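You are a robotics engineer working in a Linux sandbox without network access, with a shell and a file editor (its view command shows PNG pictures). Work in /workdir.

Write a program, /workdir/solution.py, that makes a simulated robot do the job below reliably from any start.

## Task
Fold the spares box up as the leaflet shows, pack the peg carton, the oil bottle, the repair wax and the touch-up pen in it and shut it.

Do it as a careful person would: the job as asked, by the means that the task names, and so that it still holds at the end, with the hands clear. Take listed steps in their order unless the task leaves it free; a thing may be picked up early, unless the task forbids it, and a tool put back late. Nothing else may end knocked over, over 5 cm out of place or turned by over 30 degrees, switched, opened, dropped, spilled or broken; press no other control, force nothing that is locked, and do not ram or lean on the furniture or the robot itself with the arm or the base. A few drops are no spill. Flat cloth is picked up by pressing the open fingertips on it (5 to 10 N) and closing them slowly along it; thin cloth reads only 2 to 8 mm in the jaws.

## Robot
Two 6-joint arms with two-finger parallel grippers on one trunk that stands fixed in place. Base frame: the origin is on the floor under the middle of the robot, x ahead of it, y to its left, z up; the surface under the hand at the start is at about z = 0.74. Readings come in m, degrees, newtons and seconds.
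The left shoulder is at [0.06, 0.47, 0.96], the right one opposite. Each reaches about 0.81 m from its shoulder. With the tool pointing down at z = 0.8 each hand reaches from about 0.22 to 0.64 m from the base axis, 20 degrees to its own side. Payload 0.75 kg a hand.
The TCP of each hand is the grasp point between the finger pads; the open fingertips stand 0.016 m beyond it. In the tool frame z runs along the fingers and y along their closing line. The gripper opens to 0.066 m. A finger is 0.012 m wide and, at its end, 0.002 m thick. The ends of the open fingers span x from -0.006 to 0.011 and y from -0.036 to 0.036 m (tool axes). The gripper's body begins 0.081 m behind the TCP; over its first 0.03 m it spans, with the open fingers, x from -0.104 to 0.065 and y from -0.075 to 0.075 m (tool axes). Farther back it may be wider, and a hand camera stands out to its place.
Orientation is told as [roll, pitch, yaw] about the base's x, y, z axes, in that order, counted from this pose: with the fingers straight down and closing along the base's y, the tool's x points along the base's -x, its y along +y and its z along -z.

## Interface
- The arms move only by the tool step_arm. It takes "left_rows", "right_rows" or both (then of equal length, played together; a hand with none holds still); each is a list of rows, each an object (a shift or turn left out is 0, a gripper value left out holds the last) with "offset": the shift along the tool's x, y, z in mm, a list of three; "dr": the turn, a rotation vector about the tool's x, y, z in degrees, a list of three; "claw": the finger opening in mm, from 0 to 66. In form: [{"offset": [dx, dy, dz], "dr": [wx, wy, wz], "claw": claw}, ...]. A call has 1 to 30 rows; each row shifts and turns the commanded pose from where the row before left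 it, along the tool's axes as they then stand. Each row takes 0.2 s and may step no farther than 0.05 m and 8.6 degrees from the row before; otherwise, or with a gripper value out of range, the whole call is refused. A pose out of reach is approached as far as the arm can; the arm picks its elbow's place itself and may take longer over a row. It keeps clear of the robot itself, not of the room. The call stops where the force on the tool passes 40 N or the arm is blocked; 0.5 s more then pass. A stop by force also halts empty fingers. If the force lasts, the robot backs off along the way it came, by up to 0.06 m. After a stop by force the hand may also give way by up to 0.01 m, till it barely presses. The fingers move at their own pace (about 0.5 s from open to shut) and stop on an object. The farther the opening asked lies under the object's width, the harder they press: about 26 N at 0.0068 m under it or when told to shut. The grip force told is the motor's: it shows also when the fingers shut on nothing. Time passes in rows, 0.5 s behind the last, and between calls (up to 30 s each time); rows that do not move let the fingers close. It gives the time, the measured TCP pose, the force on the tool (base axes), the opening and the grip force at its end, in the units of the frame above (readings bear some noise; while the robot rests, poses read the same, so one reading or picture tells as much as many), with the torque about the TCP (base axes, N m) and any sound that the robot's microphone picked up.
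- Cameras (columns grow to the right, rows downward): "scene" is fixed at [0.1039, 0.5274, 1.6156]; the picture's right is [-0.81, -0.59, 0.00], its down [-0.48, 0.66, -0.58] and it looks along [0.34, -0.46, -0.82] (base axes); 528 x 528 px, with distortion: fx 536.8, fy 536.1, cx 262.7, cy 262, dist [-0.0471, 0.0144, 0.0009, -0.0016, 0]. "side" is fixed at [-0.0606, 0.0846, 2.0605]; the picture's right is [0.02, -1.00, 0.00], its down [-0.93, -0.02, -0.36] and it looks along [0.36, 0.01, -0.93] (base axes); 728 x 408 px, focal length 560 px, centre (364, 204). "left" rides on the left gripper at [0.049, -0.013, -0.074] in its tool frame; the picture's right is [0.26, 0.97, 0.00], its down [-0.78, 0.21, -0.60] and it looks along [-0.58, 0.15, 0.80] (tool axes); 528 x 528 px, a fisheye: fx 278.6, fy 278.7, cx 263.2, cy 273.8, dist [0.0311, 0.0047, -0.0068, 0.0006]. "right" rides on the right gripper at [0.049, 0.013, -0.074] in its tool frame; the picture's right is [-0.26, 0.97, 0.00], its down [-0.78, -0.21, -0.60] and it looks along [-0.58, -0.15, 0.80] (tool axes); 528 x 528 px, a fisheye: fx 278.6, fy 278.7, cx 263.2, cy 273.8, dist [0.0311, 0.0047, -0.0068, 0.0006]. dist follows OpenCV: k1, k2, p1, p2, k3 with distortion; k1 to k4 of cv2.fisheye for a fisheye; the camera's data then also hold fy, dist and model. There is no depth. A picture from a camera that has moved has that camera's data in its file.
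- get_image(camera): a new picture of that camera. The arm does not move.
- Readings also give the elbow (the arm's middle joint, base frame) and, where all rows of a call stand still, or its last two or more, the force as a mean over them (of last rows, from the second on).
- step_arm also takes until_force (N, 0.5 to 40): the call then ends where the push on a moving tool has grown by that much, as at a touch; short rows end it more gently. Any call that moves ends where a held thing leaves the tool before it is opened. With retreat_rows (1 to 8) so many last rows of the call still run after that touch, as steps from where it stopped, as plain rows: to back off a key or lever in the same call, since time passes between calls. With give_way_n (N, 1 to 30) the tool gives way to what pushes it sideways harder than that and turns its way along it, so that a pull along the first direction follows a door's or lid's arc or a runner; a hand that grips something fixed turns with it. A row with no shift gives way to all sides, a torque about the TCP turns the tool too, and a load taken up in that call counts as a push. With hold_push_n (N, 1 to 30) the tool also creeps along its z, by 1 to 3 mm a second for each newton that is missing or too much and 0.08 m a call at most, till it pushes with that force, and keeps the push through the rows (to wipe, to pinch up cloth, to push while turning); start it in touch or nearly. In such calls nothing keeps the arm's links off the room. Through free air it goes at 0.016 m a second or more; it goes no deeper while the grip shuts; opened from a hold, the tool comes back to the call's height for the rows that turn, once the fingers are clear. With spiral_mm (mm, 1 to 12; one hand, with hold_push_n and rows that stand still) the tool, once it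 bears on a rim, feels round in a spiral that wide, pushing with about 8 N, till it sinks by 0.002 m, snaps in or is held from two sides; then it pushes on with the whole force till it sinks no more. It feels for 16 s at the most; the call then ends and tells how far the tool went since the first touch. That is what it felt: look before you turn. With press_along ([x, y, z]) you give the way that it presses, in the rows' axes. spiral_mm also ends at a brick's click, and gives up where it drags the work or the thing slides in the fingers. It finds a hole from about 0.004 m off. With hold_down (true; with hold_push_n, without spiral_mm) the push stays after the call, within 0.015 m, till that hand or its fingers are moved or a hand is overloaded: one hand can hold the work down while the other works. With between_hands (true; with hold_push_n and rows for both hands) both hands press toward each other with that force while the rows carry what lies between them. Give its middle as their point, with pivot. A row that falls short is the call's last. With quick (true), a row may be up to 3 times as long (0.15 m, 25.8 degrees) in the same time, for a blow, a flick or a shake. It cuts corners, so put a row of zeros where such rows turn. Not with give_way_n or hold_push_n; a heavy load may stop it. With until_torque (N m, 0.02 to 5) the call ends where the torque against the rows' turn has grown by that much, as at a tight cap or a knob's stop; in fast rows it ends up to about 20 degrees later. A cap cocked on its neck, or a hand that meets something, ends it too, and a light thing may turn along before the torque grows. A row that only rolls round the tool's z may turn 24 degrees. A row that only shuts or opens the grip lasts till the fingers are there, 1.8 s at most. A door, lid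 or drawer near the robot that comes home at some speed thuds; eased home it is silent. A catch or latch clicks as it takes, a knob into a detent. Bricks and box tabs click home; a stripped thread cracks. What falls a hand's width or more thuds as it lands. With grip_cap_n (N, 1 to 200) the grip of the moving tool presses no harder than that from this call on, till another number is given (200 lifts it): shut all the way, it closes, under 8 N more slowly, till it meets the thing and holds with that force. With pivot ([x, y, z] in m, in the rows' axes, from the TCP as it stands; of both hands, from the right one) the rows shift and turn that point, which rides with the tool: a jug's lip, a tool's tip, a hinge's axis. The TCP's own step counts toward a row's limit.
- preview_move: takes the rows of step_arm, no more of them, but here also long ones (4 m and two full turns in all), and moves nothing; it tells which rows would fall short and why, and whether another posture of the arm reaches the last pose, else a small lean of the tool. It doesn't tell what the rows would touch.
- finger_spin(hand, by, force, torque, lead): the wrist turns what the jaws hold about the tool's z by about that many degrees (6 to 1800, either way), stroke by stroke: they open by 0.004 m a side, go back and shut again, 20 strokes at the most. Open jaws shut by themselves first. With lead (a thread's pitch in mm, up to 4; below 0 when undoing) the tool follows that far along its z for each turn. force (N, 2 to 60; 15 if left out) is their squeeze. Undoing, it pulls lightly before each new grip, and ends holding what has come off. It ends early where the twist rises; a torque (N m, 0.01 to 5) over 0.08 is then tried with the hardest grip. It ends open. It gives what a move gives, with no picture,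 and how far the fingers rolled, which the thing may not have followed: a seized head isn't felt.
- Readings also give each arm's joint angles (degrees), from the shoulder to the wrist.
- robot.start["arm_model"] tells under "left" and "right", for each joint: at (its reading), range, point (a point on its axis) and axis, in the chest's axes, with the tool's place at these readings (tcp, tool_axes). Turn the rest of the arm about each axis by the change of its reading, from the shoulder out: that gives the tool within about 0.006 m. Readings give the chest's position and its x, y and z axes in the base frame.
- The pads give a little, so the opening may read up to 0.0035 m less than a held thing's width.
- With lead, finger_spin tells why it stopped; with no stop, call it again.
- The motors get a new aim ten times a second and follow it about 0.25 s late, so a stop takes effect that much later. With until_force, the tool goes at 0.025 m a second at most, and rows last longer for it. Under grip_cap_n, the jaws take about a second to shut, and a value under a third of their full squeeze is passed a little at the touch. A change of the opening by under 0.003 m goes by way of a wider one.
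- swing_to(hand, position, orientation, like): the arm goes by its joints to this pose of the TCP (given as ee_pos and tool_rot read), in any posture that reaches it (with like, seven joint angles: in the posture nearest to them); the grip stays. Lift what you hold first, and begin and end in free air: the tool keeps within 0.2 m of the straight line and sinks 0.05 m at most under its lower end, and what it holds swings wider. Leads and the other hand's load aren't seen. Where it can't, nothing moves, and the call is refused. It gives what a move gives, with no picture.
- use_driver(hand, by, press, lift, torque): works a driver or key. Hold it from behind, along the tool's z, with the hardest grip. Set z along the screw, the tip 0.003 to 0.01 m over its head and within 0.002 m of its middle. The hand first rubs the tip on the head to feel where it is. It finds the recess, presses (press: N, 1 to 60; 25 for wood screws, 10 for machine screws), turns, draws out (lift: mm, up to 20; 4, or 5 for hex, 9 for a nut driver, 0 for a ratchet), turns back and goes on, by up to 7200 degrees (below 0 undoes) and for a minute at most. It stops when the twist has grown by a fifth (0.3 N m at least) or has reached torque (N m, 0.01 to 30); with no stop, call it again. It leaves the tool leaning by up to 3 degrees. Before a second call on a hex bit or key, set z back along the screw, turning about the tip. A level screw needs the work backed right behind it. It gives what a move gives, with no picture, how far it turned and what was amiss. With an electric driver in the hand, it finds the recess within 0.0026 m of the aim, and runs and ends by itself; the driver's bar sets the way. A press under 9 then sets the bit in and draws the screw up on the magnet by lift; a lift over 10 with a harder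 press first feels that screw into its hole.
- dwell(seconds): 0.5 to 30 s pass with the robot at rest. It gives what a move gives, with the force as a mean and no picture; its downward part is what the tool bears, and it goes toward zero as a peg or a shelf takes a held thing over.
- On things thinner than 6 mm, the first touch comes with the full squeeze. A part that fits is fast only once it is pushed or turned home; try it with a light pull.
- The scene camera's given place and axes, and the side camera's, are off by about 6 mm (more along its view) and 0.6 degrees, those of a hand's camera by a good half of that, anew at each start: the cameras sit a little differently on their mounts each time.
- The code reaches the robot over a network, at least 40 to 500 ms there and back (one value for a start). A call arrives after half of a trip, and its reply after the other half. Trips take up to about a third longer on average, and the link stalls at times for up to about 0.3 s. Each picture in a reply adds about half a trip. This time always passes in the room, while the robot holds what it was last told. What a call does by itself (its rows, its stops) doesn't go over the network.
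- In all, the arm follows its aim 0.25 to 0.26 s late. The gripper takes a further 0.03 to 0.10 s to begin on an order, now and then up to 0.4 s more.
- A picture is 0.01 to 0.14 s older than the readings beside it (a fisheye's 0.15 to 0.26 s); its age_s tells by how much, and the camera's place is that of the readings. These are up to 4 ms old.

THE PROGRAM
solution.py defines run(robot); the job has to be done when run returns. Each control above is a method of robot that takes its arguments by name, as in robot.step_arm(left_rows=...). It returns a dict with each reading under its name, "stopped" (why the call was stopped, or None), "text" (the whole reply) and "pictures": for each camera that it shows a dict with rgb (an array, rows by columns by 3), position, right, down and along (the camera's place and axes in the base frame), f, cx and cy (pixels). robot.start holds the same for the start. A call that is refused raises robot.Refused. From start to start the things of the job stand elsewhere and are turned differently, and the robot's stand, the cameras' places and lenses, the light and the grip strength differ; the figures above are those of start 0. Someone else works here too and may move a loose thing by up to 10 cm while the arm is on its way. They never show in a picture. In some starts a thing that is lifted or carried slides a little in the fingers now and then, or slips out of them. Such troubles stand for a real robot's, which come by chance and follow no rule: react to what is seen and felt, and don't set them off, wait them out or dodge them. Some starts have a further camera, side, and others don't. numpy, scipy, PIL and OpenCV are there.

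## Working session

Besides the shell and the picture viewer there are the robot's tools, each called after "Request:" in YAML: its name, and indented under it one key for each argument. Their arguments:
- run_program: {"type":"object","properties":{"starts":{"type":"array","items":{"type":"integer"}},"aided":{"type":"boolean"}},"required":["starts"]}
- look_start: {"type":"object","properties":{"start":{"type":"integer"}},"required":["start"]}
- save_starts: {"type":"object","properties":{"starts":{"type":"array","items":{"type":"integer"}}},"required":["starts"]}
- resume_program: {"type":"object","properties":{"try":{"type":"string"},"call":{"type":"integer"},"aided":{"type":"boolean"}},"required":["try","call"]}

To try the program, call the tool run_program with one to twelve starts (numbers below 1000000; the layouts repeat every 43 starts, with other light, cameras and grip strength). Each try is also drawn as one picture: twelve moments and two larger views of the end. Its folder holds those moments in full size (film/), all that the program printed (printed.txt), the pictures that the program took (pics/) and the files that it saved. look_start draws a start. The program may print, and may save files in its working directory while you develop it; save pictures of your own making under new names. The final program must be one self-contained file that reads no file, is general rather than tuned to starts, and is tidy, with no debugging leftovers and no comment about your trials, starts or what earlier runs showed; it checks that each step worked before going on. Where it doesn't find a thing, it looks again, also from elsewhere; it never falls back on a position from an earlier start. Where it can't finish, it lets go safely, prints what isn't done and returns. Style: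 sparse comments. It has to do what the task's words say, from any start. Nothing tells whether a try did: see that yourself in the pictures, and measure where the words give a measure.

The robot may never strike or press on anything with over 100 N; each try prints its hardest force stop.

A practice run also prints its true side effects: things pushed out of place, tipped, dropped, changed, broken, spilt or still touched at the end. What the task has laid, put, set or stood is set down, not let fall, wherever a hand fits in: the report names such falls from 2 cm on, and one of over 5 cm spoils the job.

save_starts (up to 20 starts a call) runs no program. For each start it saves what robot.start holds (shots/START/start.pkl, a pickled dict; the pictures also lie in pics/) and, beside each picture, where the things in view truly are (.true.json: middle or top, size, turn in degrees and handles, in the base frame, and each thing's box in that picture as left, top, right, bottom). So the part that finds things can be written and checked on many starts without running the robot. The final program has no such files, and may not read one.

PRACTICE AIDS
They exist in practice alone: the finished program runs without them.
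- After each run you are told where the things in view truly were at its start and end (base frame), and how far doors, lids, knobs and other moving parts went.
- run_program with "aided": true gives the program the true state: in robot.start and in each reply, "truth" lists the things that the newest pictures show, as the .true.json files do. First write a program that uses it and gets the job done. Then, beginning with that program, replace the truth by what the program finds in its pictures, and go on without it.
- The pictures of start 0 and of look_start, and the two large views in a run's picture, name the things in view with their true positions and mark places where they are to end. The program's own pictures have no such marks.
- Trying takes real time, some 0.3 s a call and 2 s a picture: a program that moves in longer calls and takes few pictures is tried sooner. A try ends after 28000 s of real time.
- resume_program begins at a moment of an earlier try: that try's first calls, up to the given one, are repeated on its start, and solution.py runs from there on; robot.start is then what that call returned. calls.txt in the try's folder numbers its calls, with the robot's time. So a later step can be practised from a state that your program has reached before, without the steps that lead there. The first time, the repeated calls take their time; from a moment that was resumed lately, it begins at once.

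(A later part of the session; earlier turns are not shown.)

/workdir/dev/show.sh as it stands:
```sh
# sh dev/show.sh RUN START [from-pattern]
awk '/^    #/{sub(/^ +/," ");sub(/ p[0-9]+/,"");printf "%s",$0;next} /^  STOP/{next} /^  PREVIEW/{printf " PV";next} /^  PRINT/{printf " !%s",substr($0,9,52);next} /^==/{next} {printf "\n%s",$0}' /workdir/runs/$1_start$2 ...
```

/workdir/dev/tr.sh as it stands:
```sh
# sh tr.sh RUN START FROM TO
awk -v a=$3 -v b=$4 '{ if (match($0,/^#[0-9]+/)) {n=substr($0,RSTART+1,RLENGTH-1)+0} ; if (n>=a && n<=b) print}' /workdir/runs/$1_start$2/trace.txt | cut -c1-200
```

Request:
run_program:
  starts: [17,43,47,51,53,55,45,44]
  aided: true

```text
start 17: the program ran to its end; ended at 1385 s after 692 calls; force stops 0; side effects: none; picture: runs/059_start17/film.png
truly, at the start (base frame, m): spares box middle [0.345, -0.148, 0.741], turned -152.0 degrees; peg carton middle [0.355, 0.186, 0.753], turned -115.0 degrees; spares box inside top [0.346, -0.15, 0.743], turned -152.0 degrees; oil bottle middle [0.423, 0.188, 0.753], turned -88.0 degrees; repair wax middle [0.264, 0.122, 0.751], turned -57.0 degrees; touch-up pen middle [0.5, 0.097, 0.748], turned 123.0 degrees; spares box front wall middle [0.297, -0.06, 0.741], turned to -0.0 degrees (shut 90.0, open 0.0); spares box wall top middle [0.284, -0.036, 0.741], turned to 0.0 degrees (shut 90.0, open 0.0); spares box left side middle [0.447, -0.093, 0.741], turned to 0.0 degrees (shut 90.0, open 0.0); spares box inner wall middle [0.271, -0.012, 0.741], turned to 0.0 degrees (shut 90.0, open 0.0); spares box left front ear middle [0.398, -0.003, 0.741], turned to -0.0 degrees (shut 90.0, open 0.0); spares box right side middle [0.243, -0.203, 0.741], turned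 to 0.0 degrees (shut 90.0, open 0.0); spares box back wall middle [0.393, -0.237, 0.742], turned to 0.0 degrees (shut 90.0, open 0.0); spares box right front ear middle [0.195, -0.113, 0.742], turned to 0.0 degrees (shut 90.0, open 0.0); screw-in leg middle [0.35, 0.275, 0.789], turned -90.0 degrees; screw-in leg middle [0.26, 0.275, 0.789], turned -90.0 degrees
truly, at the end (base frame, m): spares box middle [0.395, -0.079, 0.741], turned -163.0 degrees; peg carton middle [0.397, -0.06, 0.756], turned 106.0 degrees; spares box inside top [0.396, -0.081, 0.743], turned -163.0 degrees; oil bottle middle [0.346, -0.091, 0.756], turned -70.0 degrees; repair wax middle [0.415, -0.122, 0.754], turned 47.0 degrees; touch-up pen middle [0.445, -0.063, 0.751], turned 108.0 degrees; spares box wall top middle [0.374, -0.009, 0.79], turned to 84.7 degrees (shut 90.0, open 0.0); spares box right back ear middle [0.355, -0.168, 0.766], turned to 90.3 degrees (shut 90.0, open 0.0); spares box back wall middle [0.418, -0.153, 0.766], turned to 87.6 degrees (shut 90.0, open 0.0); spares box front wall middle [0.373, -0.006, 0.766], turned to 89.4 degrees (shut 90.0, open 0.0); spares box inner wall middle [0.375, -0.013, 0.767], turned to 94.4 degrees (shut 90.0, open 0.0); spares box lid flap middle [0.376, -0.017, 0.763], turned to 84.8 degrees (shut 90.0, open 0.0); spares box lid middle [0.397, -0.086, 0.786], turned to 94.9 degrees (shut 90.0, open 0.0); spares box left back ear middle [0.478, -0.13, 0.765], turned to 90.9 degrees (shut 90.0, open 0.0); spares box right lid wing middle [0.314, -0.109, 0.768], turned to 92.8 degrees (shut 90.0, open 0.0); spares box right side middle [0.308, -0.106, 0.766], turned to 89.7 degrees (shut 90.0, open 0.0)
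truly, parts that move: spares box front wall turns from 90 (shut) to 0 (open) degrees: -0 at the start, -0.1 to 90.6 on the way, 89.4 at the end; spares box wall top turns from 90 (shut) to 0 (open) degrees: 0 at the start, -0.3 to 97.2 on the way, 84.7 at the end; spares box left side turns from 90 (shut) to 0 (open) degrees: 0 at the start, 0 to 141.3 on the way, 90.8 at the end; spares box inner wall turns from 90 (shut) to 0 (open) degrees: 0 at the start, 0 to 104.8 on the way, 94.4 at the end; spares box left front ear turns from 90 (shut) to 0 (open) degrees: -0 at the start, -14.1 to 136.9 on the way, 89.6 at the end; spares box right side turns from 90 (shut) to 0 (open) degrees: 0 at the start, 0 to 141.4 on the way, 89.7 at the end; spares box back wall turns from 90 (shut) to 0 (open) degrees: 0 at the start, -1.2 to 91.3 on the way, 87.6 at the end; spares box right front ear turns from 90 (shut) to 0 (open) degrees: 0 at the start, -14.4 to 150.6 on the way, 89.6 at the end
The box is folded, packed and shut.

start 43: the program ran to its end; ended at 1337 s after 736 calls; force stops 0; side effects: none; picture: runs/059_start43/film.png
truly, at the start (base frame, m): spares box middle [0.433, 0.044, 0.741], turned 166.0 degrees; peg carton middle [0.334, 0.289, 0.753], turned -97.0 degrees; spares box inside top [0.433, 0.042, 0.743], turned 166.0 degrees; oil bottle middle [0.425, 0.281, 0.753], turned -155.0 degrees; repair wax middle [0.241, 0.292, 0.751], turned -103.0 degrees; touch-up pen middle [0.543, 0.294, 0.748], turned 3.0 degrees; spares box right back ear middle [0.297, -0.025, 0.741], turned to 0.0 degrees (shut 90.0, open 0.0); spares box right side middle [0.321, 0.072, 0.741], turned to 0.0 degrees (shut 90.0, open 0.0);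 spares box back wall middle [0.409, -0.054, 0.741], turned to -0.0 degrees (shut 90.0, open 0.0); spares box right lid wing middle [0.283, -0.124, 0.741], turned to 0.0 degrees (shut 90.0, open 0.0); spares box right front ear middle [0.346, 0.171, 0.741], turned to -0.0 degrees (shut 90.0, open 0.0); screw-in leg middle [0.35, 0.375, 0.789], turned -90.0 degrees; screw-in leg middle [0.26, 0.375, 0.789], turned -90.0 degrees; spares box lid middle [0.386, -0.147, 0.741], turned to 0.0 degrees (shut 90.0, open 0.0); screw-in leg middle [0.35, 0.462, 0.789], turned -90.0 degrees; spares box front wall middle [0.458, 0.142, 0.741], turned to -0.0 degrees (shut 90.0, open 0.0)
truly, at the end (base frame, m): spares box middle [0.37, -0.012, 0.741], turned -161.0 degrees; peg carton middle [0.373, 0.011, 0.756], turned -70.0 degrees; spares box inside top [0.371, -0.014, 0.743], turned -161.0 degrees; oil bottle middle [0.323, -0.026, 0.756], turned -71.0 degrees; repair wax middle [0.389, -0.054, 0.754], turned 50.0 degrees; touch-up pen middle [0.423, 0.002, 0.751], turned 109.0 degrees; spares box wall top middle [0.346, 0.057, 0.79], turned to 83.8 degrees (shut 90.0, open 0.0); spares box right back ear middle [0.333, -0.102, 0.766], turned to 91.5 degrees (shut 90.0, open 0.0); spares box back wall middle [0.395, -0.085, 0.766], turned to 87.5 degrees (shut 90.0, open 0.0); spares box front wall middle [0.345, 0.061, 0.766], turned to 89.4 degrees (shut 90.0, open 0.0); spares box lid flap middle [0.349, 0.05, 0.771], turned to 87.6 degrees (shut 90.0, open 0.0); spares box inner wall middle [0.347, 0.054, 0.767], turned to 95.3 degrees (shut 90.0, open 0.0); spares box lid middle [0.372, -0.019, 0.79], turned to 92.0 degrees (shut 90.0, open 0.0); spares box left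 back ear middle [0.455, -0.06, 0.766], turned to 91.2 degrees (shut 90.0, open 0.0); spares box right lid wing middle [0.291, -0.043, 0.772], turned to 97.2 degrees (shut 90.0, open 0.0); spares box right side middle [0.283, -0.042, 0.766], turned to 89.7 degrees (shut 90.0, open 0.0)
truly, parts that move: spares box right back ear turns from 90 (shut) to 0 (open) degrees: 0 at the start, -21.3 to 172 on the way, 91.5 at the end; spares box right side turns from 90 (shut) to 0 (open) degrees: 0 at the start, 0 to 143.7 on the way, 89.7 at the end; spares box back wall turns from 90 (shut) to 0 (open) degrees: -0 at the start, -1.3 to 91.1 on the way, 87.5 at the end; spares box right lid wing turns from 90 (shut) to 0 (open) degrees: 0 at the start, 0 to 164.9 on the way, 97.2 at the end; spares box right front ear turns from 90 (shut) to 0 (open) degrees: -0 at the start, -21.3 to 156.3 on the way, 89.6 at the end; spares box lid turns from 90 (shut) to 0 (open) degrees: 0 at the start, -4.1 to 93.1 on the way, 92 at the end; spares box front wall turns from 90 (shut) to 0 (open) degrees: -0 at the start, -0.1 to 90.5 on the way, 89.4 at the end; spares box lid flap turns from 90 (shut) to 0 (open) degrees: 0 at the start, -11.6 to 139.2 on the way, 87.6 at the end
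fold_ear: the hands have no room side by side
The box is folded, packed and shut.

start 47: the program ran to its end; ended at 1396 s after 744 calls; force stops 0; side effects: none; picture: runs/059_start47/film.png
truly, at the start (base frame, m): spares box middle [0.444, -0.164, 0.741], turned 166.0 degrees; peg carton middle [0.346, 0.128, 0.753], turned -77.0 degrees; spares box inside top [0.444, -0.166, 0.743], turned 166.0 degrees; oil bottle middle [0.484, 0.097, 0.753], turned -141.0 degrees; repair wax middle [0.294, 0.034, 0.751], turned -177.0 degrees; touch-up pen middle [0.588, 0.195, 0.748], turned -2.0 degrees; screw-in leg middle [0.4, 0.225, 0.789], turned -90.0 degrees; screw-in leg middle [0.31, 0.225, 0.789], turned -90.0 degrees; screw-in leg middle [0.4, 0.312, 0.789], turned -90.0 degrees; screw-in leg middle [0.31, 0.312, 0.789], turned -90.0 degrees; spares box right side middle [0.332, -0.136, 0.741], turned to 0.0 degrees (shut 90.0, open 0.0); orange locking pin middle [0.49, 0.265, 0.759], turned -90.0 degrees; spares box right back ear middle [0.307, -0.233, 0.741], turned to 0.0 degrees (shut 90.0, open 0.0); spares box back wall middle [0.419, -0.262, 0.741], turned to -0.0 degrees (shut 90.0, open 0.0); orange locking pin middle [0.49, 0.315, 0.759], turned -90.0 degrees; orange locking pin middle [0.54, 0.265, 0.759], turned -90.0 degrees
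truly, at the end (base frame, m): spares box middle [0.364, 0.0, 0.741], turned -163.0 degrees; peg carton middle [0.368, 0.02, 0.756], turned -71.0 degrees; spares box inside top [0.365, -0.001, 0.743], turned -163.0 degrees; oil bottle middle [0.318, -0.014, 0.756], turned -70.0 degrees; repair wax middle [0.384, -0.045, 0.754], turned 129.0 degrees; touch-up pen middle [0.418, 0.017, 0.751], turned -72.0 degrees; screw-in leg middle [0.31, 0.225, 0.789], turned -90.0 degrees; spares box wall top middle [0.343, 0.07, 0.79], turned to 84.1 degrees (shut 90.0, open 0.0); spares box right back ear middle [0.324, -0.089, 0.766], turned to 90.6 degrees (shut 90.0, open 0.0); spares box front wall middle [0.342, 0.074, 0.766], turned to 89.4 degrees (shut 90.0, open 0.0); spares box back wall middle [0.387, -0.074, 0.766], turned to 87.6 degrees (shut 90.0, open 0.0); screw-in leg middle [0.4, 0.225, 0.789], turned -90.0 degrees; spares box inner wall middle [0.344, 0.067, 0.767], turned to 95.0 degrees (shut 90.0, open 0.0); spares box lid flap middle [0.345, 0.063, 0.765], turned to 85.3 degrees (shut 90.0, open 0.0); screw-in leg middle [0.31, 0.312, 0.789], turned -90.0 degrees; spares box lid middle [0.366, -0.006, 0.787], turned to 94.4 degrees (shut 90.0, open 0.0)
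truly, parts that move: spares box right side turns from 90 (shut) to 0 (open) degrees: 0 at the start, 0 to 142 on the way, 89.7 at the end; spares box right back ear turns from 90 (shut) to 0 (open) degrees: 0 at the start, -16.6 to 172 on the way, 90.6 at the end; spares box back wall turns from 90 (shut) to 0 (open) degrees: -0 at the start, -1.2 to 90.8 on the way, 87.6 at the end; spares box right lid wing turns from 90 (shut) to 0 (open) degrees: 0 at the start, 0 to 160.4 on the way, 92.6 at the end; spares box lid turns from 90 (shut) to 0 (open) degrees: 0 at the start, -2.8 to 95 on the way, 94.4 at the end; spares box right front ear turns from 90 (shut) to 0 (open) degrees: -0 at the start, -16.6 to 152.4 on the way, 89.6 at the end; spares box front wall turns from 90 (shut) to 0 (open) degrees: -0 at the start, -0.1 to 90.5 on the way, 89.4 at the end; spares box wall top turns from 90 (shut) to 0 (open) degrees: -0 at the start, -0.1 to 95.5 on the way, 84.1 at the end
fold_ear: the hands have no room side by side
raise_front: the left hand has no free way
The box is folded, packed and shut.

start 51: the program ran to its end; ended at 1464 s after 711 calls; force stops 1, the hardest at 40 N; side effects: none; picture: runs/059_start51/film.png
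truly, at the start (base frame, m): spares box middle [0.438, -0.075, 0.741], turned 154.0 degrees; peg carton middle [0.307, 0.094, 0.753], turned 171.0 degrees; spares box inside top [0.437, -0.077, 0.743], turned 154.0 degrees; oil bottle middle [0.481, 0.216, 0.753], turned -36.0 degrees; repair wax middle [0.359, 0.214, 0.751], turned -85.0 degrees; touch-up pen middle [0.572, 0.211, 0.748], turned -91.0 degrees; spares box right side middle [0.334, -0.025, 0.741], turned to 0.0 degrees (shut 90.0, open 0.0); spares box right back ear middle [0.291, -0.116, 0.741], turned to 0.0 degrees (shut 90.0, open 0.0); spares box back wall middle [0.394, -0.166, 0.741], turned to -0.0 degrees (shut 90.0, open 0.0); spares box right front ear middle [0.378, 0.067, 0.741], turned to -0.0 degrees (shut 90.0, open 0.0); spares box right lid wing middle [0.257, -0.21, 0.741], turned to 0.0 degrees (shut 90.0, open 0.0); spares box front wall middle [0.481, 0.016, 0.741], turned to -0.0 degrees (shut 90.0, open 0.0); spares box lid middle [0.353, -0.252, 0.741], turned to 0.0 degrees (shut 90.0, open 0.0); screw-in leg middle [0.31, 0.325, 0.789], turned -90.0 degrees; spares box wall top middle [0.493, 0.04, 0.741], turned to -0.0 degrees (shut 90.0, open 0.0); spares box left side middle [0.542, -0.125, 0.741], turned to 0.0 degrees (shut 90.0, open 0.0)
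truly, at the end (base frame, m): spares box middle [0.403, -0.09, 0.741], turned -165.0 degrees; peg carton middle [0.407, -0.069, 0.756], turned -75.0 degrees; spares box inside top [0.404, -0.092, 0.743], turned -165.0 degrees; oil bottle middle [0.353, -0.099, 0.756], turned -74.0 degrees; repair wax middle [0.418, -0.131, 0.754], turned 82.0 degrees; touch-up pen middle [0.455, -0.079, 0.751], turned -74.0 degrees; spares box wall top middle [0.385, -0.019, 0.79], turned to 83.8 degrees (shut 90.0, open 0.0); spares box right back ear middle [0.359, -0.177, 0.766], turned to 90.1 degrees (shut 90.0, open 0.0); spares box back wall middle [0.423, -0.165, 0.766], turned to 87.6 degrees (shut 90.0, open 0.0); spares box front wall middle [0.384, -0.016, 0.766], turned to 89.4 degrees (shut 90.0, open 0.0); spares box inner wall middle [0.386, -0.023, 0.767], turned to 95.3 degrees (shut 90.0, open 0.0); spares box lid flap middle [0.387, -0.027, 0.766], turned to 85.6 degrees (shut 90.0, open 0.0); spares box lid middle [0.405, -0.097, 0.787], turned to 94.1 degrees (shut 90.0, open 0.0); spares box left back ear middle [0.484, -0.144, 0.765], turned to 91.2 degrees (shut 90.0, open 0.0); spares box right lid wing middle [0.321, -0.116, 0.769], turned to 92.9 degrees (shut 90.0, open 0.0); spares box right side middle [0.315, -0.113, 0.766], turned to 89.6 degrees (shut 90.0, open 0.0)
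truly, parts that move: spares box right side turns from 90 (shut) to 0 (open) degrees: 0 at the start, 0 to 143.2 on the way, 89.6 at the end; spares box right back ear turns from 90 (shut) to 0 (open) degrees: 0 at the start, -19.9 to 172 on the way, 90.1 at the end; spares box back wall turns from 90 (shut) to 0 (open) degrees: -0 at the start, -1.2 to 90.9 on the way, 87.6 at the end; spares box right front ear turns from 90 (shut) to 0 (open) degrees: -0 at the start, -19.9 to 151.8 on the way, 89.6 at the end; spares box right lid wing turns from 90 (shut) to 0 (open) degrees: 0 at the start, 0 to 160.4 on the way, 92.9 at the end; spares box front wall turns from 90 (shut) to 0 (open) degrees: -0 at the start, -0.1 to 90.5 on the way, 89.4 at the end; spares box lid turns from 90 (shut) to 0 (open) degrees: 0 at the start, -3.4 to 94.6 on the way, 94.1 at the end; spares box wall top turns from 90 (shut) to 0 (open) degrees: -0 at the start, -0.2 to 96.5 on the way, 83.8 at the end
crease_rim: the hands have no room side by side
roll_front: stopped in row 2 (right hand): the force on the tool passed its limit at 40 N (the readings are from after the stop); the commanded pose is now the measured one
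The box is folded, packed and shut.

start 53: the program ran to its end; ended at 1476 s after 721 calls; force stops 0; side effects: none; picture: runs/059_start53/film.png
truly, at the start (base frame, m): spares box middle [0.355, -0.189, 0.741], turned 160.0 degrees; peg carton middle [0.364, 0.092, 0.753], turned 90.0 degrees; spares box inside top [0.354, -0.19, 0.743], turned 160.0 degrees; oil bottle middle [0.531, 0.088, 0.753], turned 153.0 degrees; repair wax middle [0.234, 0.122, 0.751], turned 110.0 degrees; touch-up pen middle [0.442, 0.17, 0.748], turned -153.0 degrees; screw-in leg middle [0.35, 0.225, 0.789], turned -90.0 degrees; screw-in leg middle [0.26, 0.225, 0.789], turned -90.0 degrees; screw-in leg middle [0.35, 0.312, 0.789], turned -90.0 degrees; screw-in leg middle [0.26, 0.312, 0.789], turned -90.0 degrees; spares box front wall middle [0.39, -0.094, 0.741], turned to -0.0 degrees (shut 90.0, open 0.0); orange locking pin middle [0.44, 0.265, 0.759], turned -90.0 degrees; spares box wall top middle [0.399, -0.068, 0.741], turned to -0.0 degrees (shut 90.0, open 0.0); spares box right front ear middle [0.282, -0.052, 0.741], turned to -0.0 degrees (shut 90.0, open 0.0); spares box inner wall middle [0.408, -0.043, 0.741], turned to -0.0 degrees (shut 90.0, open 0.0); spares box right side middle [0.246, -0.149, 0.741], turned to 0.0 degrees (shut 90.0, open 0.0)
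truly, at the end (base frame, m): spares box middle [0.392, -0.082, 0.741], turned -164.0 degrees; peg carton middle [0.399, -0.061, 0.756], turned 107.0 degrees; spares box inside top [0.392, -0.083, 0.743], turned -164.0 degrees; oil bottle middle [0.346, -0.091, 0.756], turned 107.0 degrees; repair wax middle [0.411, -0.125, 0.754], turned -114.0 degrees; touch-up pen middle [0.444, -0.066, 0.751], turned -73.0 degrees; spares box wall top middle [0.372, -0.011, 0.79], turned to 82.3 degrees (shut 90.0, open 0.0); spares box right back ear middle [0.349, -0.169, 0.766], turned to 90.8 degrees (shut 90.0, open 0.0); spares box front wall middle [0.371, -0.008, 0.766], turned to 89.5 degrees (shut 90.0, open 0.0); spares box back wall middle [0.413, -0.157, 0.766], turned to 87.6 degrees (shut 90.0, open 0.0); spares box inner wall middle [0.373, -0.015, 0.767], turned to 96.7 degrees (shut 90.0, open 0.0); screw-in leg middle [0.26, 0.225, 0.789], turned -90.0 degrees; screw-in leg middle [0.35, 0.225, 0.789], turned -90.0 degrees; spares box lid middle [0.394, -0.089, 0.787], turned to 94.5 degrees (shut 90.0, open 0.0); spares box left back ear middle [0.473, -0.135, 0.765], turned to 90.6 degrees (shut 90.0, open 0.0); spares box right lid wing middle [0.311, -0.109, 0.768], turned to 94.6 degrees (shut 90.0, open 0.0)
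truly, parts that move: spares box front wall turns from 90 (shut) to 0 (open) degrees: -0 at the start, -0.1 to 90.5 on the way, 89.5 at the end; spares box wall top turns from 90 (shut) to 0 (open) degrees: -0 at the start, -0.1 to 97.1 on the way, 82.3 at the end; spares box right front ear turns from 90 (shut) to 0 (open) degrees: -0 at the start, -18.4 to 155.3 on the way, 89.6 at the end; spares box inner wall turns from 90 (shut) to 0 (open) degrees: -0 at the start, -0 to 108.5 on the way, 96.7 at the end; spares box right side turns from 90 (shut) to 0 (open) degrees: 0 at the start, 0 to 142.6 on the way, 89.7 at the end; spares box back wall turns from 90 (shut) to 0 (open) degrees: -0 at the start, -1.3 to 91 on the way, 87.6 at the end; spares box left back ear turns from 90 (shut) to 0 (open) degrees: 0 at the start, -14.7 to 172 on the way, 90.6 at the end; spares box right back ear turns from 90 (shut) to 0 (open) degrees: 0 at the start, -18.3 to 172 on the way, 90.8 at the end
fold_ear: the hands have no room side by side
The box is folded, packed and shut.

start 55: the program ran to its end; ended at 1412 s after 741 calls; force stops 2, the hardest at 52 N; side effects: none; picture: runs/059_start55/film.png
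truly, at the start (base frame, m): spares box middle [0.37, -0.139, 0.741], turned -161.0 degrees; peg carton middle [0.444, 0.083, 0.753], turned -122.0 degrees; spares box inside top [0.37, -0.14, 0.743], turned -161.0 degrees; oil bottle middle [0.561, 0.191, 0.753], turned 31.0 degrees; repair wax middle [0.316, 0.145, 0.751], turned -102.0 degrees; touch-up pen middle [0.586, 0.049, 0.748], turned 70.0 degrees; screw-in leg middle [0.4, 0.225, 0.789], turned -90.0 degrees; screw-in leg middle [0.31, 0.225, 0.789], turned -90.0 degrees; screw-in leg middle [0.4, 0.312, 0.789], turned -90.0 degrees; screw-in leg middle [0.31, 0.312, 0.789], turned -90.0 degrees; orange locking pin middle [0.49, 0.265, 0.759], turned -90.0 degrees; orange locking pin middle [0.49, 0.315, 0.759], turned -90.0 degrees; orange locking pin middle [0.54, 0.265, 0.759], turned -90.0 degrees; orange locking pin middle [0.54, 0.315, 0.759], turned -90.0 degrees; spares box right front ear middle [0.227, -0.08, 0.741], turned to -0.0 degrees (shut 90.0, open 0.0); spares box inner wall middle [0.319, 0.008, 0.741], turned to 0.0 degrees (shut 90.0, open 0.0)
truly, at the end (base frame, m): spares box middle [0.401, -0.077, 0.741], turned -165.0 degrees; peg carton middle [0.402, -0.05, 0.756], turned -74.0 degrees; spares box inside top [0.401, -0.079, 0.743], turned -165.0 degrees; oil bottle middle [0.354, -0.092, 0.756], turned -74.0 degrees; repair wax middle [0.416, -0.122, 0.754], turned 50.0 degrees; touch-up pen middle [0.451, -0.067, 0.751], turned 109.0 degrees; spares box wall top middle [0.381, -0.006, 0.79], turned to 83.0 degrees (shut 90.0, open 0.0); spares box right back ear middle [0.357, -0.163, 0.765], turned to 95.4 degrees (shut 90.0, open 0.0); spares box back wall middle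 [0.421, -0.152, 0.766], turned to 88.0 degrees (shut 90.0, open 0.0); spares box front wall middle [0.38, -0.003, 0.766], turned to 89.4 degrees (shut 90.0, open 0.0); screw-in leg middle [0.31, 0.225, 0.789], turned -90.0 degrees; spares box lid flap middle [0.383, -0.014, 0.77], turned to 88.0 degrees (shut 90.0, open 0.0); spares box inner wall middle [0.382, -0.01, 0.767], turned to 96.1 degrees (shut 90.0, open 0.0); spares box lid middle [0.402, -0.084, 0.79], turned to 91.7 degrees (shut 90.0, open 0.0); spares box left back ear middle [0.482, -0.128, 0.765], turned to 95.3 degrees (shut 90.0, open 0.0); screw-in leg middle [0.4, 0.225, 0.789], turned -90.0 degrees
truly, parts that move: spares box right front ear turns from 90 (shut) to 0 (open) degrees: -0 at the start, -26.6 to 154.9 on the way, 89.6 at the end; spares box inner wall turns from 90 (shut) to 0 (open) degrees: 0 at the start, 0 to 108.3 on the way, 96.1 at the end; spares box right back ear turns from 90 (shut) to 0 (open) degrees: 0 at the start, -26.5 to 172 on the way, 95.4 at the end; spares box back wall turns from 90 (shut) to 0 (open) degrees: -0 at the start, -1.2 to 90.8 on the way, 88 at the end; spares box right side turns from 90 (shut) to 0 (open) degrees: 0 at the start, 0 to 145.6 on the way, 89.9 at the end; spares box right lid wing turns from 90 (shut) to 0 (open) degrees: 0 at the start, 0 to 161.6 on the way, 93.7 at the end; spares box lid turns from 90 (shut) to 0 (open) degrees: 0 at the start, -3 to 94.2 on the way, 91.7 at the end; spares box front wall turns from 90 (shut) to 0 (open) degrees: -0 at the start, -0 to 90.5 on the way, 89.4 at the end
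fold_side: stopped in row 8 (right hand): the force on the tool passed its limit at 52 N (the readings are from after the stop); the commanded pose is now the measured one
fold_side: stopped in row 8 (right hand): the force on the tool passed its limit at 41 N (the readings are from after the stop); the commanded pose is now the measured one
The box is folded, packed and shut.

start 45: the program ran to its end; ended at 1521 s after 803 calls; force stops 0; side effects: none; picture: runs/059_start45/film.png
truly, at the start (base frame, m): spares box middle [0.384, -0.178, 0.741], turned 157.0 degrees; peg carton middle [0.346, 0.083, 0.753], turned 144.0 degrees; spares box inside top [0.383, -0.18, 0.743], turned 157.0 degrees; oil bottle middle [0.438, 0.096, 0.753], turned -104.0 degrees; repair wax middle [0.243, 0.076, 0.751], turned -85.0 degrees; touch-up pen middle [0.539, 0.018, 0.748], turned -28.0 degrees; screw-in leg middle [0.35, 0.175, 0.789], turned -90.0 degrees; screw-in leg middle [0.26, 0.175, 0.789], turned -90.0 degrees; screw-in leg middle [0.35, 0.262, 0.789], turned -90.0 degrees; spares box back wall middle [0.344, -0.271, 0.741], turned to -0.0 degrees (shut 90.0, open 0.0); screw-in leg middle [0.26, 0.262, 0.789], turned -90.0 degrees; orange locking pin middle [0.44, 0.215, 0.759], turned -90.0 degrees; spares box right side middle [0.278, -0.133, 0.741], turned to 0.0 degrees (shut 90.0, open 0.0); spares box right back ear middle [0.238, -0.225, 0.741], turned to 0.0 degrees (shut 90.0, open 0.0); spares box left side middle [0.49, -0.224, 0.741], turned to 0.0 degrees (shut 90.0, open 0.0); spares box left back ear middle [0.45, -0.316, 0.741], turned to 0.0 degrees (shut 90.0, open 0.0)
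truly, at the end (base frame, m): spares box middle [0.397, -0.085, 0.741], turned -163.0 degrees; peg carton middle [0.403, -0.067, 0.756], turned -73.0 degrees; spares box inside top [0.398, -0.087, 0.743], turned -163.0 degrees; oil bottle middle [0.349, -0.091, 0.756], turned 108.0 degrees; repair wax middle [0.418, -0.13, 0.754], turned 48.0 degrees; touch-up pen middle [0.451, -0.068, 0.751], turned -75.0 degrees; screw-in leg middle [0.26, 0.175, 0.789], turned -90.0 degrees; spares box wall top middle [0.376, -0.015, 0.79], turned to 83.3 degrees (shut 90.0, open 0.0); screw-in leg middle [0.35, 0.175, 0.789], turned -90.0 degrees; spares box right back ear middle [0.357, -0.174, 0.766], turned to 91.4 degrees (shut 90.0, open 0.0); spares box back wall middle [0.421, -0.159, 0.766], turned to 87.6 degrees (shut 90.0, open 0.0); spares box front wall middle [0.375, -0.012, 0.766], turned to 89.4 degrees (shut 90.0, open 0.0); spares box inner wall middle [0.377, -0.019, 0.767], turned to 95.8 degrees (shut 90.0, open 0.0); spares box lid flap middle [0.378, -0.023, 0.767], turned to 86.4 degrees (shut 90.0, open 0.0); spares box lid middle [0.4, -0.092, 0.788], turned to 93.3 degrees (shut 90.0, open 0.0); spares box left back ear middle [0.481, -0.135, 0.766], turned to 91.4 degrees (shut 90.0, open 0.0)
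truly, parts that move: spares box back wall turns from 90 (shut) to 0 (open) degrees: -0 at the start, -1.2 to 90.8 on the way, 87.6 at the end; spares box right side turns from 90 (shut) to 0 (open) degrees: 0 at the start, 0 to 141.4 on the way, 89.7 at the end; spares box right back ear turns from 90 (shut) to 0 (open) degrees: 0 at the start, -14.3 to 172 on the way, 91.4 at the end; spares box left side turns from 90 (shut) to 0 (open) degrees: 0 at the start, 0 to 140.6 on the way, 89.8 at the end; spares box left back ear turns from 90 (shut) to 0 (open) degrees: 0 at the start, -12.7 to 170.8 on the way, 91.4 at the end; spares box lid turns from 90 (shut) to 0 (open) degrees: 0 at the start, -11.1 to 94.9 on the way, 93.3 at the end; spares box right lid wing turns from 90 (shut) to 0 (open) degrees: 0 at the start, 0 to 161.1 on the way, 93.1 at the end; spares box front wall turns from 90 (shut) to 0 (open) degrees: -0 at the start, -0.1 to 90.5 on the way, 89.4 at the end
raise_front: the hands have no room side by side
crease_rim: the hands have no room side by side
crease_rim: the hands have no room side by side
crease_rim: the hands have no room side by side
crease_rim: the hands have no room side by side
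The box is folded, packed and shut.

start 44: the program ran to its end; ended at 1275 s after 686 calls; force stops 0; side effects: none; picture: runs/059_start44/film.png
truly, at the start (base frame, m): spares box middle [0.346, -0.169, 0.741], turned -167.0 degrees; peg carton middle [0.408, 0.113, 0.753], turned 9.0 degrees; spares box inside top [0.347, -0.171, 0.743], turned -167.0 degrees; oil bottle middle [0.491, 0.175, 0.753], turned 101.0 degrees; repair wax middle [0.286, 0.081, 0.751], turned 158.0 degrees; touch-up pen middle [0.492, 0.009, 0.748], turned -6.0 degrees; spares box back wall middle [0.37, -0.267, 0.741], turned to -0.0 degrees (shut 90.0, open 0.0); screw-in leg middle [0.26, 0.225, 0.789], turned -90.0 degrees; screw-in leg middle [0.35, 0.225, 0.789], turned -90.0 degrees; spares box left back ear middle [0.482, -0.24, 0.741], turned to 0.0 degrees (shut 90.0, open 0.0); spares box left side middle [0.459, -0.142, 0.741], turned to 0.0 degrees (shut 90.0, open 0.0); spares box lid middle [0.392, -0.36, 0.741], turned to 0.0 degrees (shut 90.0, open 0.0); spares box right back ear middle [0.257, -0.294, 0.741], turned to 0.0 degrees (shut 90.0, open 0.0); spares box left lid wing middle [0.495, -0.339, 0.741], turned to 0.0 degrees (shut 90.0, open 0.0); spares box right side middle [0.234, -0.196, 0.741], turned to 0.0 degrees (shut 90.0, open 0.0); screw-in leg middle [0.26, 0.312, 0.789], turned -90.0 degrees
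truly, at the end (base frame, m): spares box middle [0.395, -0.084, 0.741], turned -164.0 degrees; peg carton middle [0.397, -0.058, 0.756], turned 106.0 degrees; spares box inside top [0.396, -0.085, 0.743], turned -164.0 degrees; oil bottle middle [0.346, -0.091, 0.756], turned -74.0 degrees; repair wax middle [0.414, -0.127, 0.754], turned -30.0 degrees; touch-up pen middle [0.446, -0.07, 0.751], turned -73.0 degrees; spares box wall top middle [0.375, -0.013, 0.79], turned to 83.8 degrees (shut 90.0, open 0.0); spares box right back ear middle [0.353, -0.171, 0.766], turned to 91.9 degrees (shut 90.0, open 0.0); spares box back wall middle [0.417, -0.158, 0.766], turned to 87.7 degrees (shut 90.0, open 0.0); spares box front wall middle [0.374, -0.01, 0.766], turned to 89.4 degrees (shut 90.0, open 0.0); spares box inner wall middle [0.376, -0.017, 0.767], turned to 95.3 degrees (shut 90.0, open 0.0); spares box lid flap middle [0.377, -0.021, 0.768], turned to 86.8 degrees (shut 90.0, open 0.0); screw-in leg middle [0.26, 0.225, 0.789], turned -90.0 degrees; screw-in leg middle [0.35, 0.225, 0.789], turned -90.0 degrees; spares box lid middle [0.397, -0.09, 0.789], turned to 92.9 degrees (shut 90.0, open 0.0); spares box left back ear middle [0.477, -0.135, 0.765], turned to 92.0 degrees (shut 90.0, open 0.0)
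truly, parts that move: spares box back wall turns from 90 (shut) to 0 (open) degrees: -0 at the start, -1.3 to 91.1 on the way, 87.7 at the end; spares box left back ear turns from 90 (shut) to 0 (open) degrees: 0 at the start, -14.1 to 168.6 on the way, 92 at the end; spares box left side turns from 90 (shut) to 0 (open) degrees: 0 at the start, 0 to 141.3 on the way, 90.3 at the end; spares box lid turns from 90 (shut) to 0 (open) degrees: 0 at the start, -8.9 to 93.2 on the way, 92.9 at the end; spares box right back ear turns from 90 (shut) to 0 (open) degrees: 0 at the start, -19.4 to 172 on the way, 91.9 at the end; spares box left lid wing turns from 90 (shut) to 0 (open) degrees: 0 at the start, 0 to 157.2 on the way, 90.2 at the end; spares box right side turns from 90 (shut) to 0 (open) degrees: 0 at the start, 0 to 143 on the way, 89.7 at the end; spares box right lid wing turns from 90 (shut) to 0 (open) degrees: 0 at the start, 0 to 162.9 on the way, 93.7 at the end
The box is folded, packed and shut.
```

```bash
cd /workdir; cp -r src /tmp/src_059; sh dev/show.sh 059 55 | head -22 | cut -c1-170; sh dev/show.sh 059 45 "^ease_front" | head -18 | cut -c1-150
```

```text
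  box 370,-134,20 off [-0.1  4.8  0.9] table 232,-528 err 1,0,0,1,2,0 2,0,0,-2,-1,-1 peg-3,3 oil-6,5 rep-3,3 tou-6,4 #61
bring 398,-140,0 #81 t125 B400,-143,4 d0.9,-0.2,-0.1 a0.77
ease_side -1 #101 t164 B400,-144,4 d0.5,-0.1,-0.3 a0.73 fs0/1? ns11/12?
ease_side 1 #120 t197 B400,-144,3 d0.6,-0.3,-0.6 a0.73 fs10/11? ns15/18?
fold_side 1 #139 t241 B397,-143,3 d0.4,0.1,-0.2 a0.72 fs85/84? ffe-2/-1 fbe-2/-1
fold_side -1 !fold_side: stopped in row 8 (right hand): the force  #163 t275 B397,-143,3 d0.5,0.4,-0.3 a0.73 ns17/18? nfe0/0 nbe-2/0
fold_side -1 !fold_side: stopped in row 8 (right hand): the force  #187 t310 B398,-144,3 d0.5,0.2,-0.2 a0.73 ns17/18? nfe1/0 nbe-2/0
fold_side -1 #212 t364 B403,-141,4 d0.5,0.3,-0.1 a0.72 ns87/87? nfe-12/-12 nbe-13/-12
fold_ear -1 -1 #231 t394 B404,-141,4 d1.0,0.2,-0.1 a0.72 ns77/77? nbe83/82
fold_ear -1 1 #250 t425 B404,-141,4 d1.3,0.1,-0.1 a0.74 ns72/71? nfe89/89
fold_ear 1 -1 #269 t456 B405,-142,4 d0.7,0.0,-0.1 a0.74 fs77/75? fbe78/77
fold_ear 1 1 #288 t487 B405,-142,4 d1.0,0.6,-0.1 a0.76 fs73/72? ffe77/79
ease_front #307 t517 B407,-143,5 d0.5,0.5,-0.4 a0.73 front10/9 fs86/84?
bring 370,-135,-6 #318 t532 B369,-131,-6 d1.3,0.2,-0.5 a0.74 fbe74/77 ns89/87? nbe78/81
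raise_front #336 t569 B372,-133,-7 d0.6,-0.2,-0.0 a0.73 front34/33 fs81/80?
crease_rim #355 t608 B374,-132,-7 d0.6,-0.7,-0.2 a0.73 front24/24 rim42/44 inner5/2
roll_front #383 t674 B370,-128,-5 d-0.7,-0.9,0.6 a0.68 front90/90 rim66/80 inner-1/99 fs88/89? ffe81/90 ns93/89? nfe85/90 nbe82/81
press_front #395 t689 B371,-126,-5 d0.5,-1.0,-0.2 a0.72 ns90/89?
bring 370,-100,-3 #406 t704 B367,-101,-2 d-1.2,-0.7,0.2 a0.73 rim90/81 inner90/98 fs90/92? ffe90/90 nfe90/90
pinch_ear 1 -1 #426 t744 B366,-106,-2 d-0.5,-0.8,-0.4 a0.74 fbe97/98
pinch_ear -1 -1 #445 t782 B367,-112,-3 d-0.9,-0.5,0.3 a0.72 nbe95/101
raise_back #461 t826 B365,-113,-2 d-0.8,-0.3,0.7 a0.67 back38/38
ease_front #282 t504 B402,-134,-1 d-0.7,-0.1,0.2 a0.80 front10/9 fs86/84? fbe74/78
bring 370,-135,-6 #293 t520 B372,-134,-6 d-0.5,0.4,0.8 a0.80 fbe78/78 ns86/85?
raise_front !raise_front: the hands have no room side by side #300 t525 B372,-134,-6 d-0.4,0.3,0.8 a0.81
bring 380,-150,-14 #311 t542 B382,-151,-14 d0.3,0.5,0.3 a0.81 fs86/84? fbe74/78
raise_front #330 t580 B383,-155,-16 d-0.1,-1.4,1.0 a0.81 front35/34
crease_rim !crease_rim: the hands have no room side by side #337 t586 B383,-154,-16 d-0.2,-0.7,1.0 a0.81 fbe78/78
bring 370,-135,-6 #348 t602 B371,-135,-6 d-0.4,-0.9,0.7 a0.78 fs85/84?
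crease_rim !crease_rim: the hands have no room side by side #355 t608 B371,-135,-6 d-0.4,-0.4,0.7 a0.79 fbe75/78
bring 370,-115,-5 #366 t624 B371,-118,-6 d-0.1,-0.5,0.3 a0.79 fbe78/78 ns85/85?
crease_rim !crease_rim: the hands have no room side by side #373 t630 B371,-118,-6 d-0.1,-0.5,0.3 a0.79
bring 370,-175,-14 #384 t647 B372,-172,-14 d-0.2,-0.1,0.2 a0.82 fbe74/78 ns85/85?
crease_rim !crease_rim: the hands have no room side by side #391 t652 B372,-172,-14 d-0.1,-0.2,0.2 a0.81
bring 380,-150,-14 #402 t668 B381,-150,-14 d0.1,-0.7,0.1 a0.81 fs86/84?
crease_rim #422 t713 B380,-151,-14 d0.2,-0.3,-0.1 a0.79 front24/23 rim40/44 inner5/1
roll_front #449 t774 B376,-149,-12 d-0.7,-0.9,0.2 a0.81 front90/90 rim90/80 inner90/99 fs90/89? ffe90/90 fbe79/78 ns90/89?
press_front #461 t788 B376,-149,-12 d-0.7,-0.6,0.3 a0.81 rim90/89 inner90/90
bring 370,-100,-3 #472 t804 B369,-100,-3 d-1.1,-0.0,1.0 a0.80 fs90/92?
pinch_ear 1 -1 #492 t845 B370,-100,-3 d-0.8,-0.6,0.9 a0.80 fbe102/100 nbe83/80
```

View /workdir/runs/059_start55/film.png

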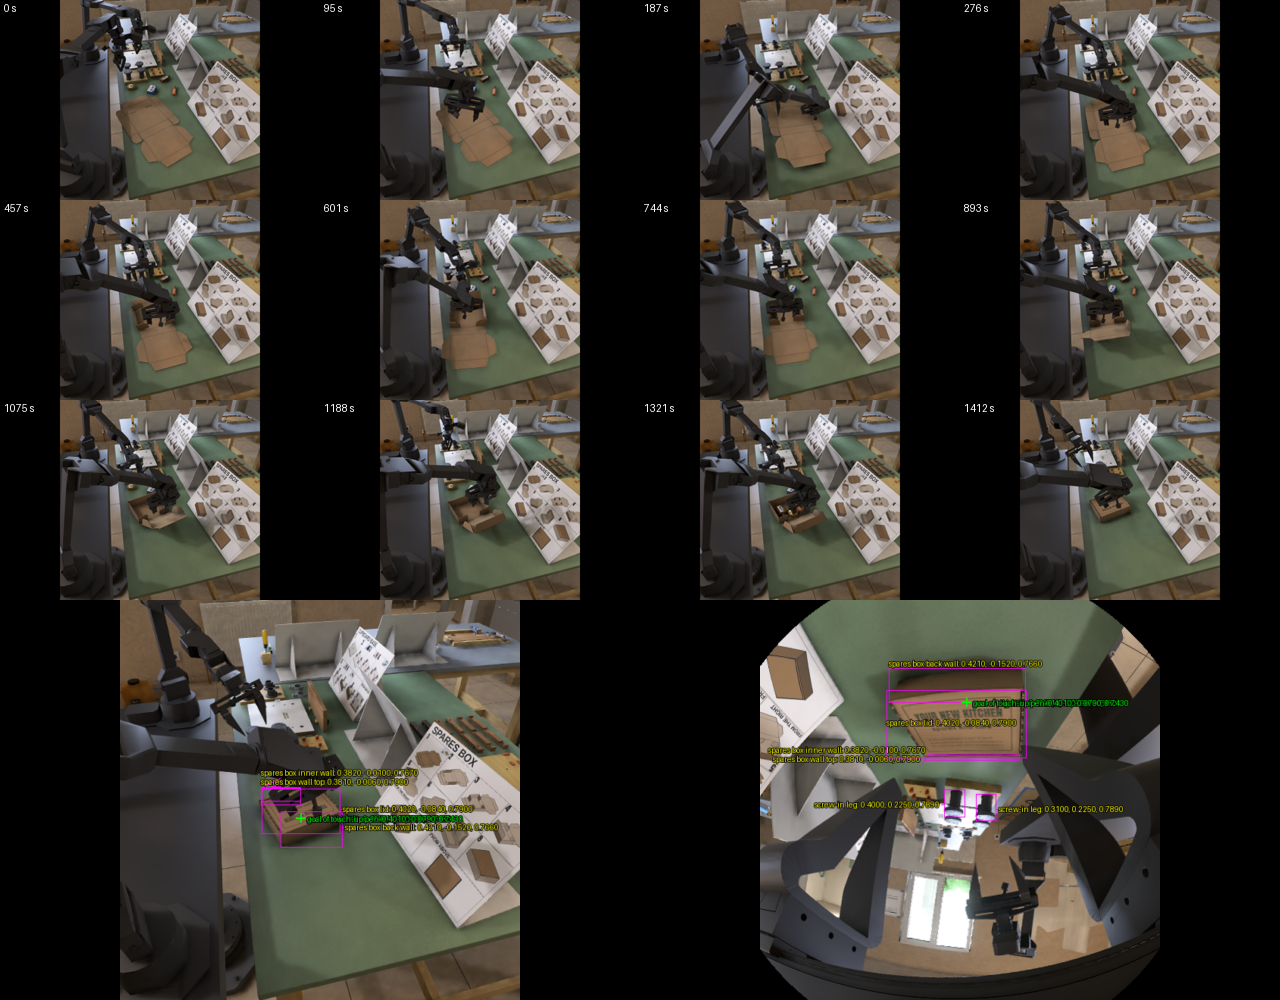

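```bash
cd /workdir; sh dev/tr.sh 059 55 140 204 | grep -v "w6[56].*w6[56]" | cut -c1-150; echo; sh dev/show.sh 059 51 "^raise_front" | head -9 | cut -c1-150; for s in 43 47 53; do sh dev/show.sh 059 $s | grep -B1 -A2 '!fold_ear\|!raise_front' | cut -c1-130; done
```

```text
#143 t247 L-2,26,33 aim1,26,36 w0.0 F-2,3,0|R-11,-150,126 aim-10,-150,125 w65.7 F-1,-1,-1|B397,-143,3,0 
#144 t249 L-1,25,4 aim1,26,6 w0.0 F-2,1,16|R-11,-150,126 aim-10,-150,125 w65.7 F0,0,1|B397,-143,3,0 
#147 t253 L-1,25,4 aim1,26,6 w0.0 F-1,0,14|R27,-202,112 aim25,-204,109 w65.7 F1,0,-1|B397,-143,3,0 
swing 1.6s 23,5,0,131,-33,-19,-25 -> 23,5,0,131,-34,-18,-25
#148 t255 L-1,25,4 aim1,26,6 w0.0 F-2,0,14|R73,-92,190 aim75,-93,192 w65.7 F0,0,1|B397,-143,3,0 
#150 t258 L-1,25,4 aim1,26,6 w0.0 F0,-1,14|R-119,-6,40 aim-115,-4,46 w65.7 F0,0,-1|B397,-143,3,0 
#151 t260 L-2,25,5 aim-2,25,4 w0.0 F-2,2,1|R-114,-5,13 aim-115,-5,13 w65.9 F-4,-4,8|B397,-143,3,0 
#152 t263 L-3,25,72 aim-2,25,75 w0.0 F1,-3,0|R-115,-5,13 aim-115,-5,13 w65.9 F-2,-2,3|B397,-143,3,0 
#153 t265 L-3,25,72 aim-2,25,75 w0.0 F2,-3,-1|R-113,-3,79 aim-115,-5,75 w65.7 F0,0,0|B397,-143,3,0 
swing 1.6s 30,7,0,127,-33,21,-19 -> 30,8,0,127,-32,21,-19
fold_side -1
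#167 t281 L-2,24,39 aim1,26,36 w0.0 F-3,3,0|R-12,-148,122 aim-10,-150,125 w65.7 F0,0,0|B397,-143,3,0 
#168 t284 L-1,25,4 aim0,27,6 w0.0 F0,1,14|R-13,-147,123 aim-11,-149,125 w65.7 F0,1,0|B398,-144,3,0 
#171 t287 L-1,25,4 aim0,27,6 w0.0 F-1,-1,14|R23,-204,110 aim24,-204,109 w65.7 F-1,1,0|B398,-144,3,0 
swing 1.6s 23,4,0,131,-32,-19,-26 -> 23,5,0,132,-33,-18,-25
#172 t289 L-1,25,4 aim0,27,6 w0.0 F0,-1,14|R74,-94,192 aim75,-93,192 w65.7 F-1,-1,1|B398,-144,3,0 
#174 t292 L-1,25,4 aim0,27,6 w0.0 F0,0,13|R-115,-4,44 aim-115,-5,46 w65.7 F0,0,0|B398,-144,3,0 
#175 t294 L-2,26,5 aim-2,26,5 w0.0 F-2,3,2|R-115,-4,13 aim-115,-4,13 w65.9 F-3,-7,9|B398,-144,3,0 
#176 t297 L-1,26,71 aim-2,26,75 w0.0 F2,-1,-1|R-115,-4,13 aim-115,-4,13 w65.9 F-2,-3,4|B398,-144,3,0 
#177 t299 L-1,26,72 aim-2,26,75 w0.0 F2,-1,-1|R-114,-3,79 aim-115,-4,75 w65.7 F0,0,0|B398,-144,3,0 
swing 1.7s 29,7,0,127,-33,21,-19 -> 29,8,0,127,-32,21,-20
fold_side -1
#191 t316 L-1,25,36 aim1,26,36 w0.0 F-3,2,0|R-11,-150,122 aim-10,-150,125 w65.7 F1,0,-1|B398,-144,3,0 
#192 t318 L0,24,4 aim1,26,6 w0.0 F3,-6,12|R-11,-150,122 aim-10,-150,125 w65.7 F2,1,-1|B398,-144,3,0 
#195 t322 L0,24,4 aim1,26,6 w0.0 F2,-4,12|R25,-205,113 aim25,-205,109 w65.7 F-1,0,0|B398,-144,3,0 
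swing 1.6s 23,4,0,131,-33,-19,-26 -> 23,4,0,131,-33,-19,-26
#196 t323 L0,24,4 aim1,26,6 w0.0 F4,-7,11|R75,-95,196 aim76,-93,192 w65.7 F0,0,1|B398,-144,3,0 
#198 t327 L0,24,4 aim1,26,6 w0.0 F4,-5,12|R-116,-5,44 aim-115,-4,46 w65.7 F0,0,-1|B398,-144,3,0 
#199 t333 L0,24,4 aim-3,23,6 w0.0 F2,-1,14|R-32,-11,35 aim-37,-7,33 w65.9 F-9,-5,9|B402,-141,4,0 nfe-23 nbe-23 ns145 front0
#200 t349 L-1,23,4 aim-4,22,6 w0.0 F3,-3,12|R-33,-12,35 aim-38,-8,33 w65.9 F-5,-1,8|B403,-140,4,0 nfe-27 nbe-26
#201 t352 L-1,24,4 aim-4,22,6 w0.0 F2,-2,14|R-93,-6,100 aim-94,-6,96 w65.7 F0,0,1|B403,-140,4,0 nfe-12 nbe-12 ns87
#202 t354 L0,26,74 aim-1,25,75 w0.0 F2,-3,-1|R-93,-5,100 aim-94,-5,96 w65.7 F0,0,1|B403,-141,4,0 
#204 t357 L-1,26,74 aim-1,25,75 w0.0 F1,-1,-1|R74,-49,192 aim76,-47,197 w65.7 F0,0,-1|B403,-141,4,0 
swing 1.7s 28,8,0,125,-35,21,-18 -> 28,9,0,126,-36,21,-18

raise_front #315 t602 B371,-137,-7 d-0.4,0.2,0.1 a0.78 front34/33 fs83/82? nbe81/80
crease_rim !crease_rim: the hands have no room side by side #322 t608 B371,-137,-7 d-0.4,0.1,0.1 a0.78
bring 380,-150,-14 #333 t626 B381,-150,-14 d-0.2,0.1,-0.3 a0.74 fs86/84? fbe77/79
crease_rim #352 t670 B382,-149,-14 d0.5,-0.2,-0.3 a0.74 front22/22 rim44/47 inner5/1
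roll_front !roll_front: stopped in row 2 (right hand): the force #376 t723 B383,-156,-15 d-0.0,0.5,0.1 a0.76 front89/90 rim60/80 inner87/99 fs90/89? f
press_front #388 t738 B383,-156,-15 d-0.3,0.7,0.1 a0.74 rim90/90 inner90/90 ffe90/90 nfe90/90
bring 370,-100,-3 #399 t757 B370,-101,-2 d-0.9,1.0,-0.7 a0.81 fs90/92?
pinch_ear 1 -1 #418 t798 B371,-102,-3 d-0.8,0.6,-0.1 a0.81 fbe97/101
pinch_ear -1 -1 #437 t839 B372,-106,-3 d-0.3,0.7,-0.2 a0.78 nbe99/101
fold_ear 1 -1 #233 t392 B401,-134,-3 d-0.4,1.0,0.1 a0.77 fs76/75? fbe75/77
fold_ear 1 1 !fold_ear: the hands have no room side by side #240 t396 B402,-134,-3 d-0.2,0.9,0.1 a0.76
bring 385,-135,0 #251 t412 B385,-134,0 d-0.7,1.1,0.6 a0.75 ns87/86?
fold_ear 1 1 #270 t441 B386,-134,0 d0.0,0.2,0.6 a0.76 fs77/75? ffe77/78 fbe78/77
fold_ear 1 -1 #251 t447 B402,-140,-2 d0.2,0.9,-0.0 a0.82 fs79/76? fbe77/79
fold_ear 1 1 !fold_ear: the hands have no room side by side #258 t452 B403,-140,-2 d0.6,0.7,-0.0 a0.82
bring 385,-135,0 #269 t468 B386,-134,0 d0.6,0.9,0.2 a0.82 ns86/85?
fold_ear 1 1 #288 t500 B385,-135,0 d0.2,0.5,0.2 a0.81 fs75/73? ffe77/79 fbe80/79
--
bring 370,-135,-6 #318 t545 B371,-133,-6 d0.4,1.0,0.6 a0.80 fbe77/78 ns86/85?
raise_front !raise_front: the left hand has no free way #338 t575 B373,-132,-6 d-0.4,1.3,0.6 a0.79
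bring 380,-150,-14 #349 t591 B380,-146,-13 d0.1,0.8,0.0 a0.80 ns86/85?
raise_front #367 t628 B383,-148,-15 d-0.1,0.8,0.6 a0.79 front36/35 fs82/80?
fold_ear 1 -1 #253 t491 B404,-139,-4 d0.8,-0.4,0.6 a0.80 fs76/75? fbe78/77
fold_ear 1 1 !fold_ear: the hands have no room side by side #260 t497 B404,-139,-4 d0.8,-0.3,0.6 a0.80
bring 385,-135,0 #271 t515 B385,-135,0 d0.9,-1.0,0.4 a0.80 ns87/86?
fold_ear 1 1 #290 t548 B385,-135,0 d0.9,-0.9,0.4 a0.81 fs76/74? ffe80/78
```

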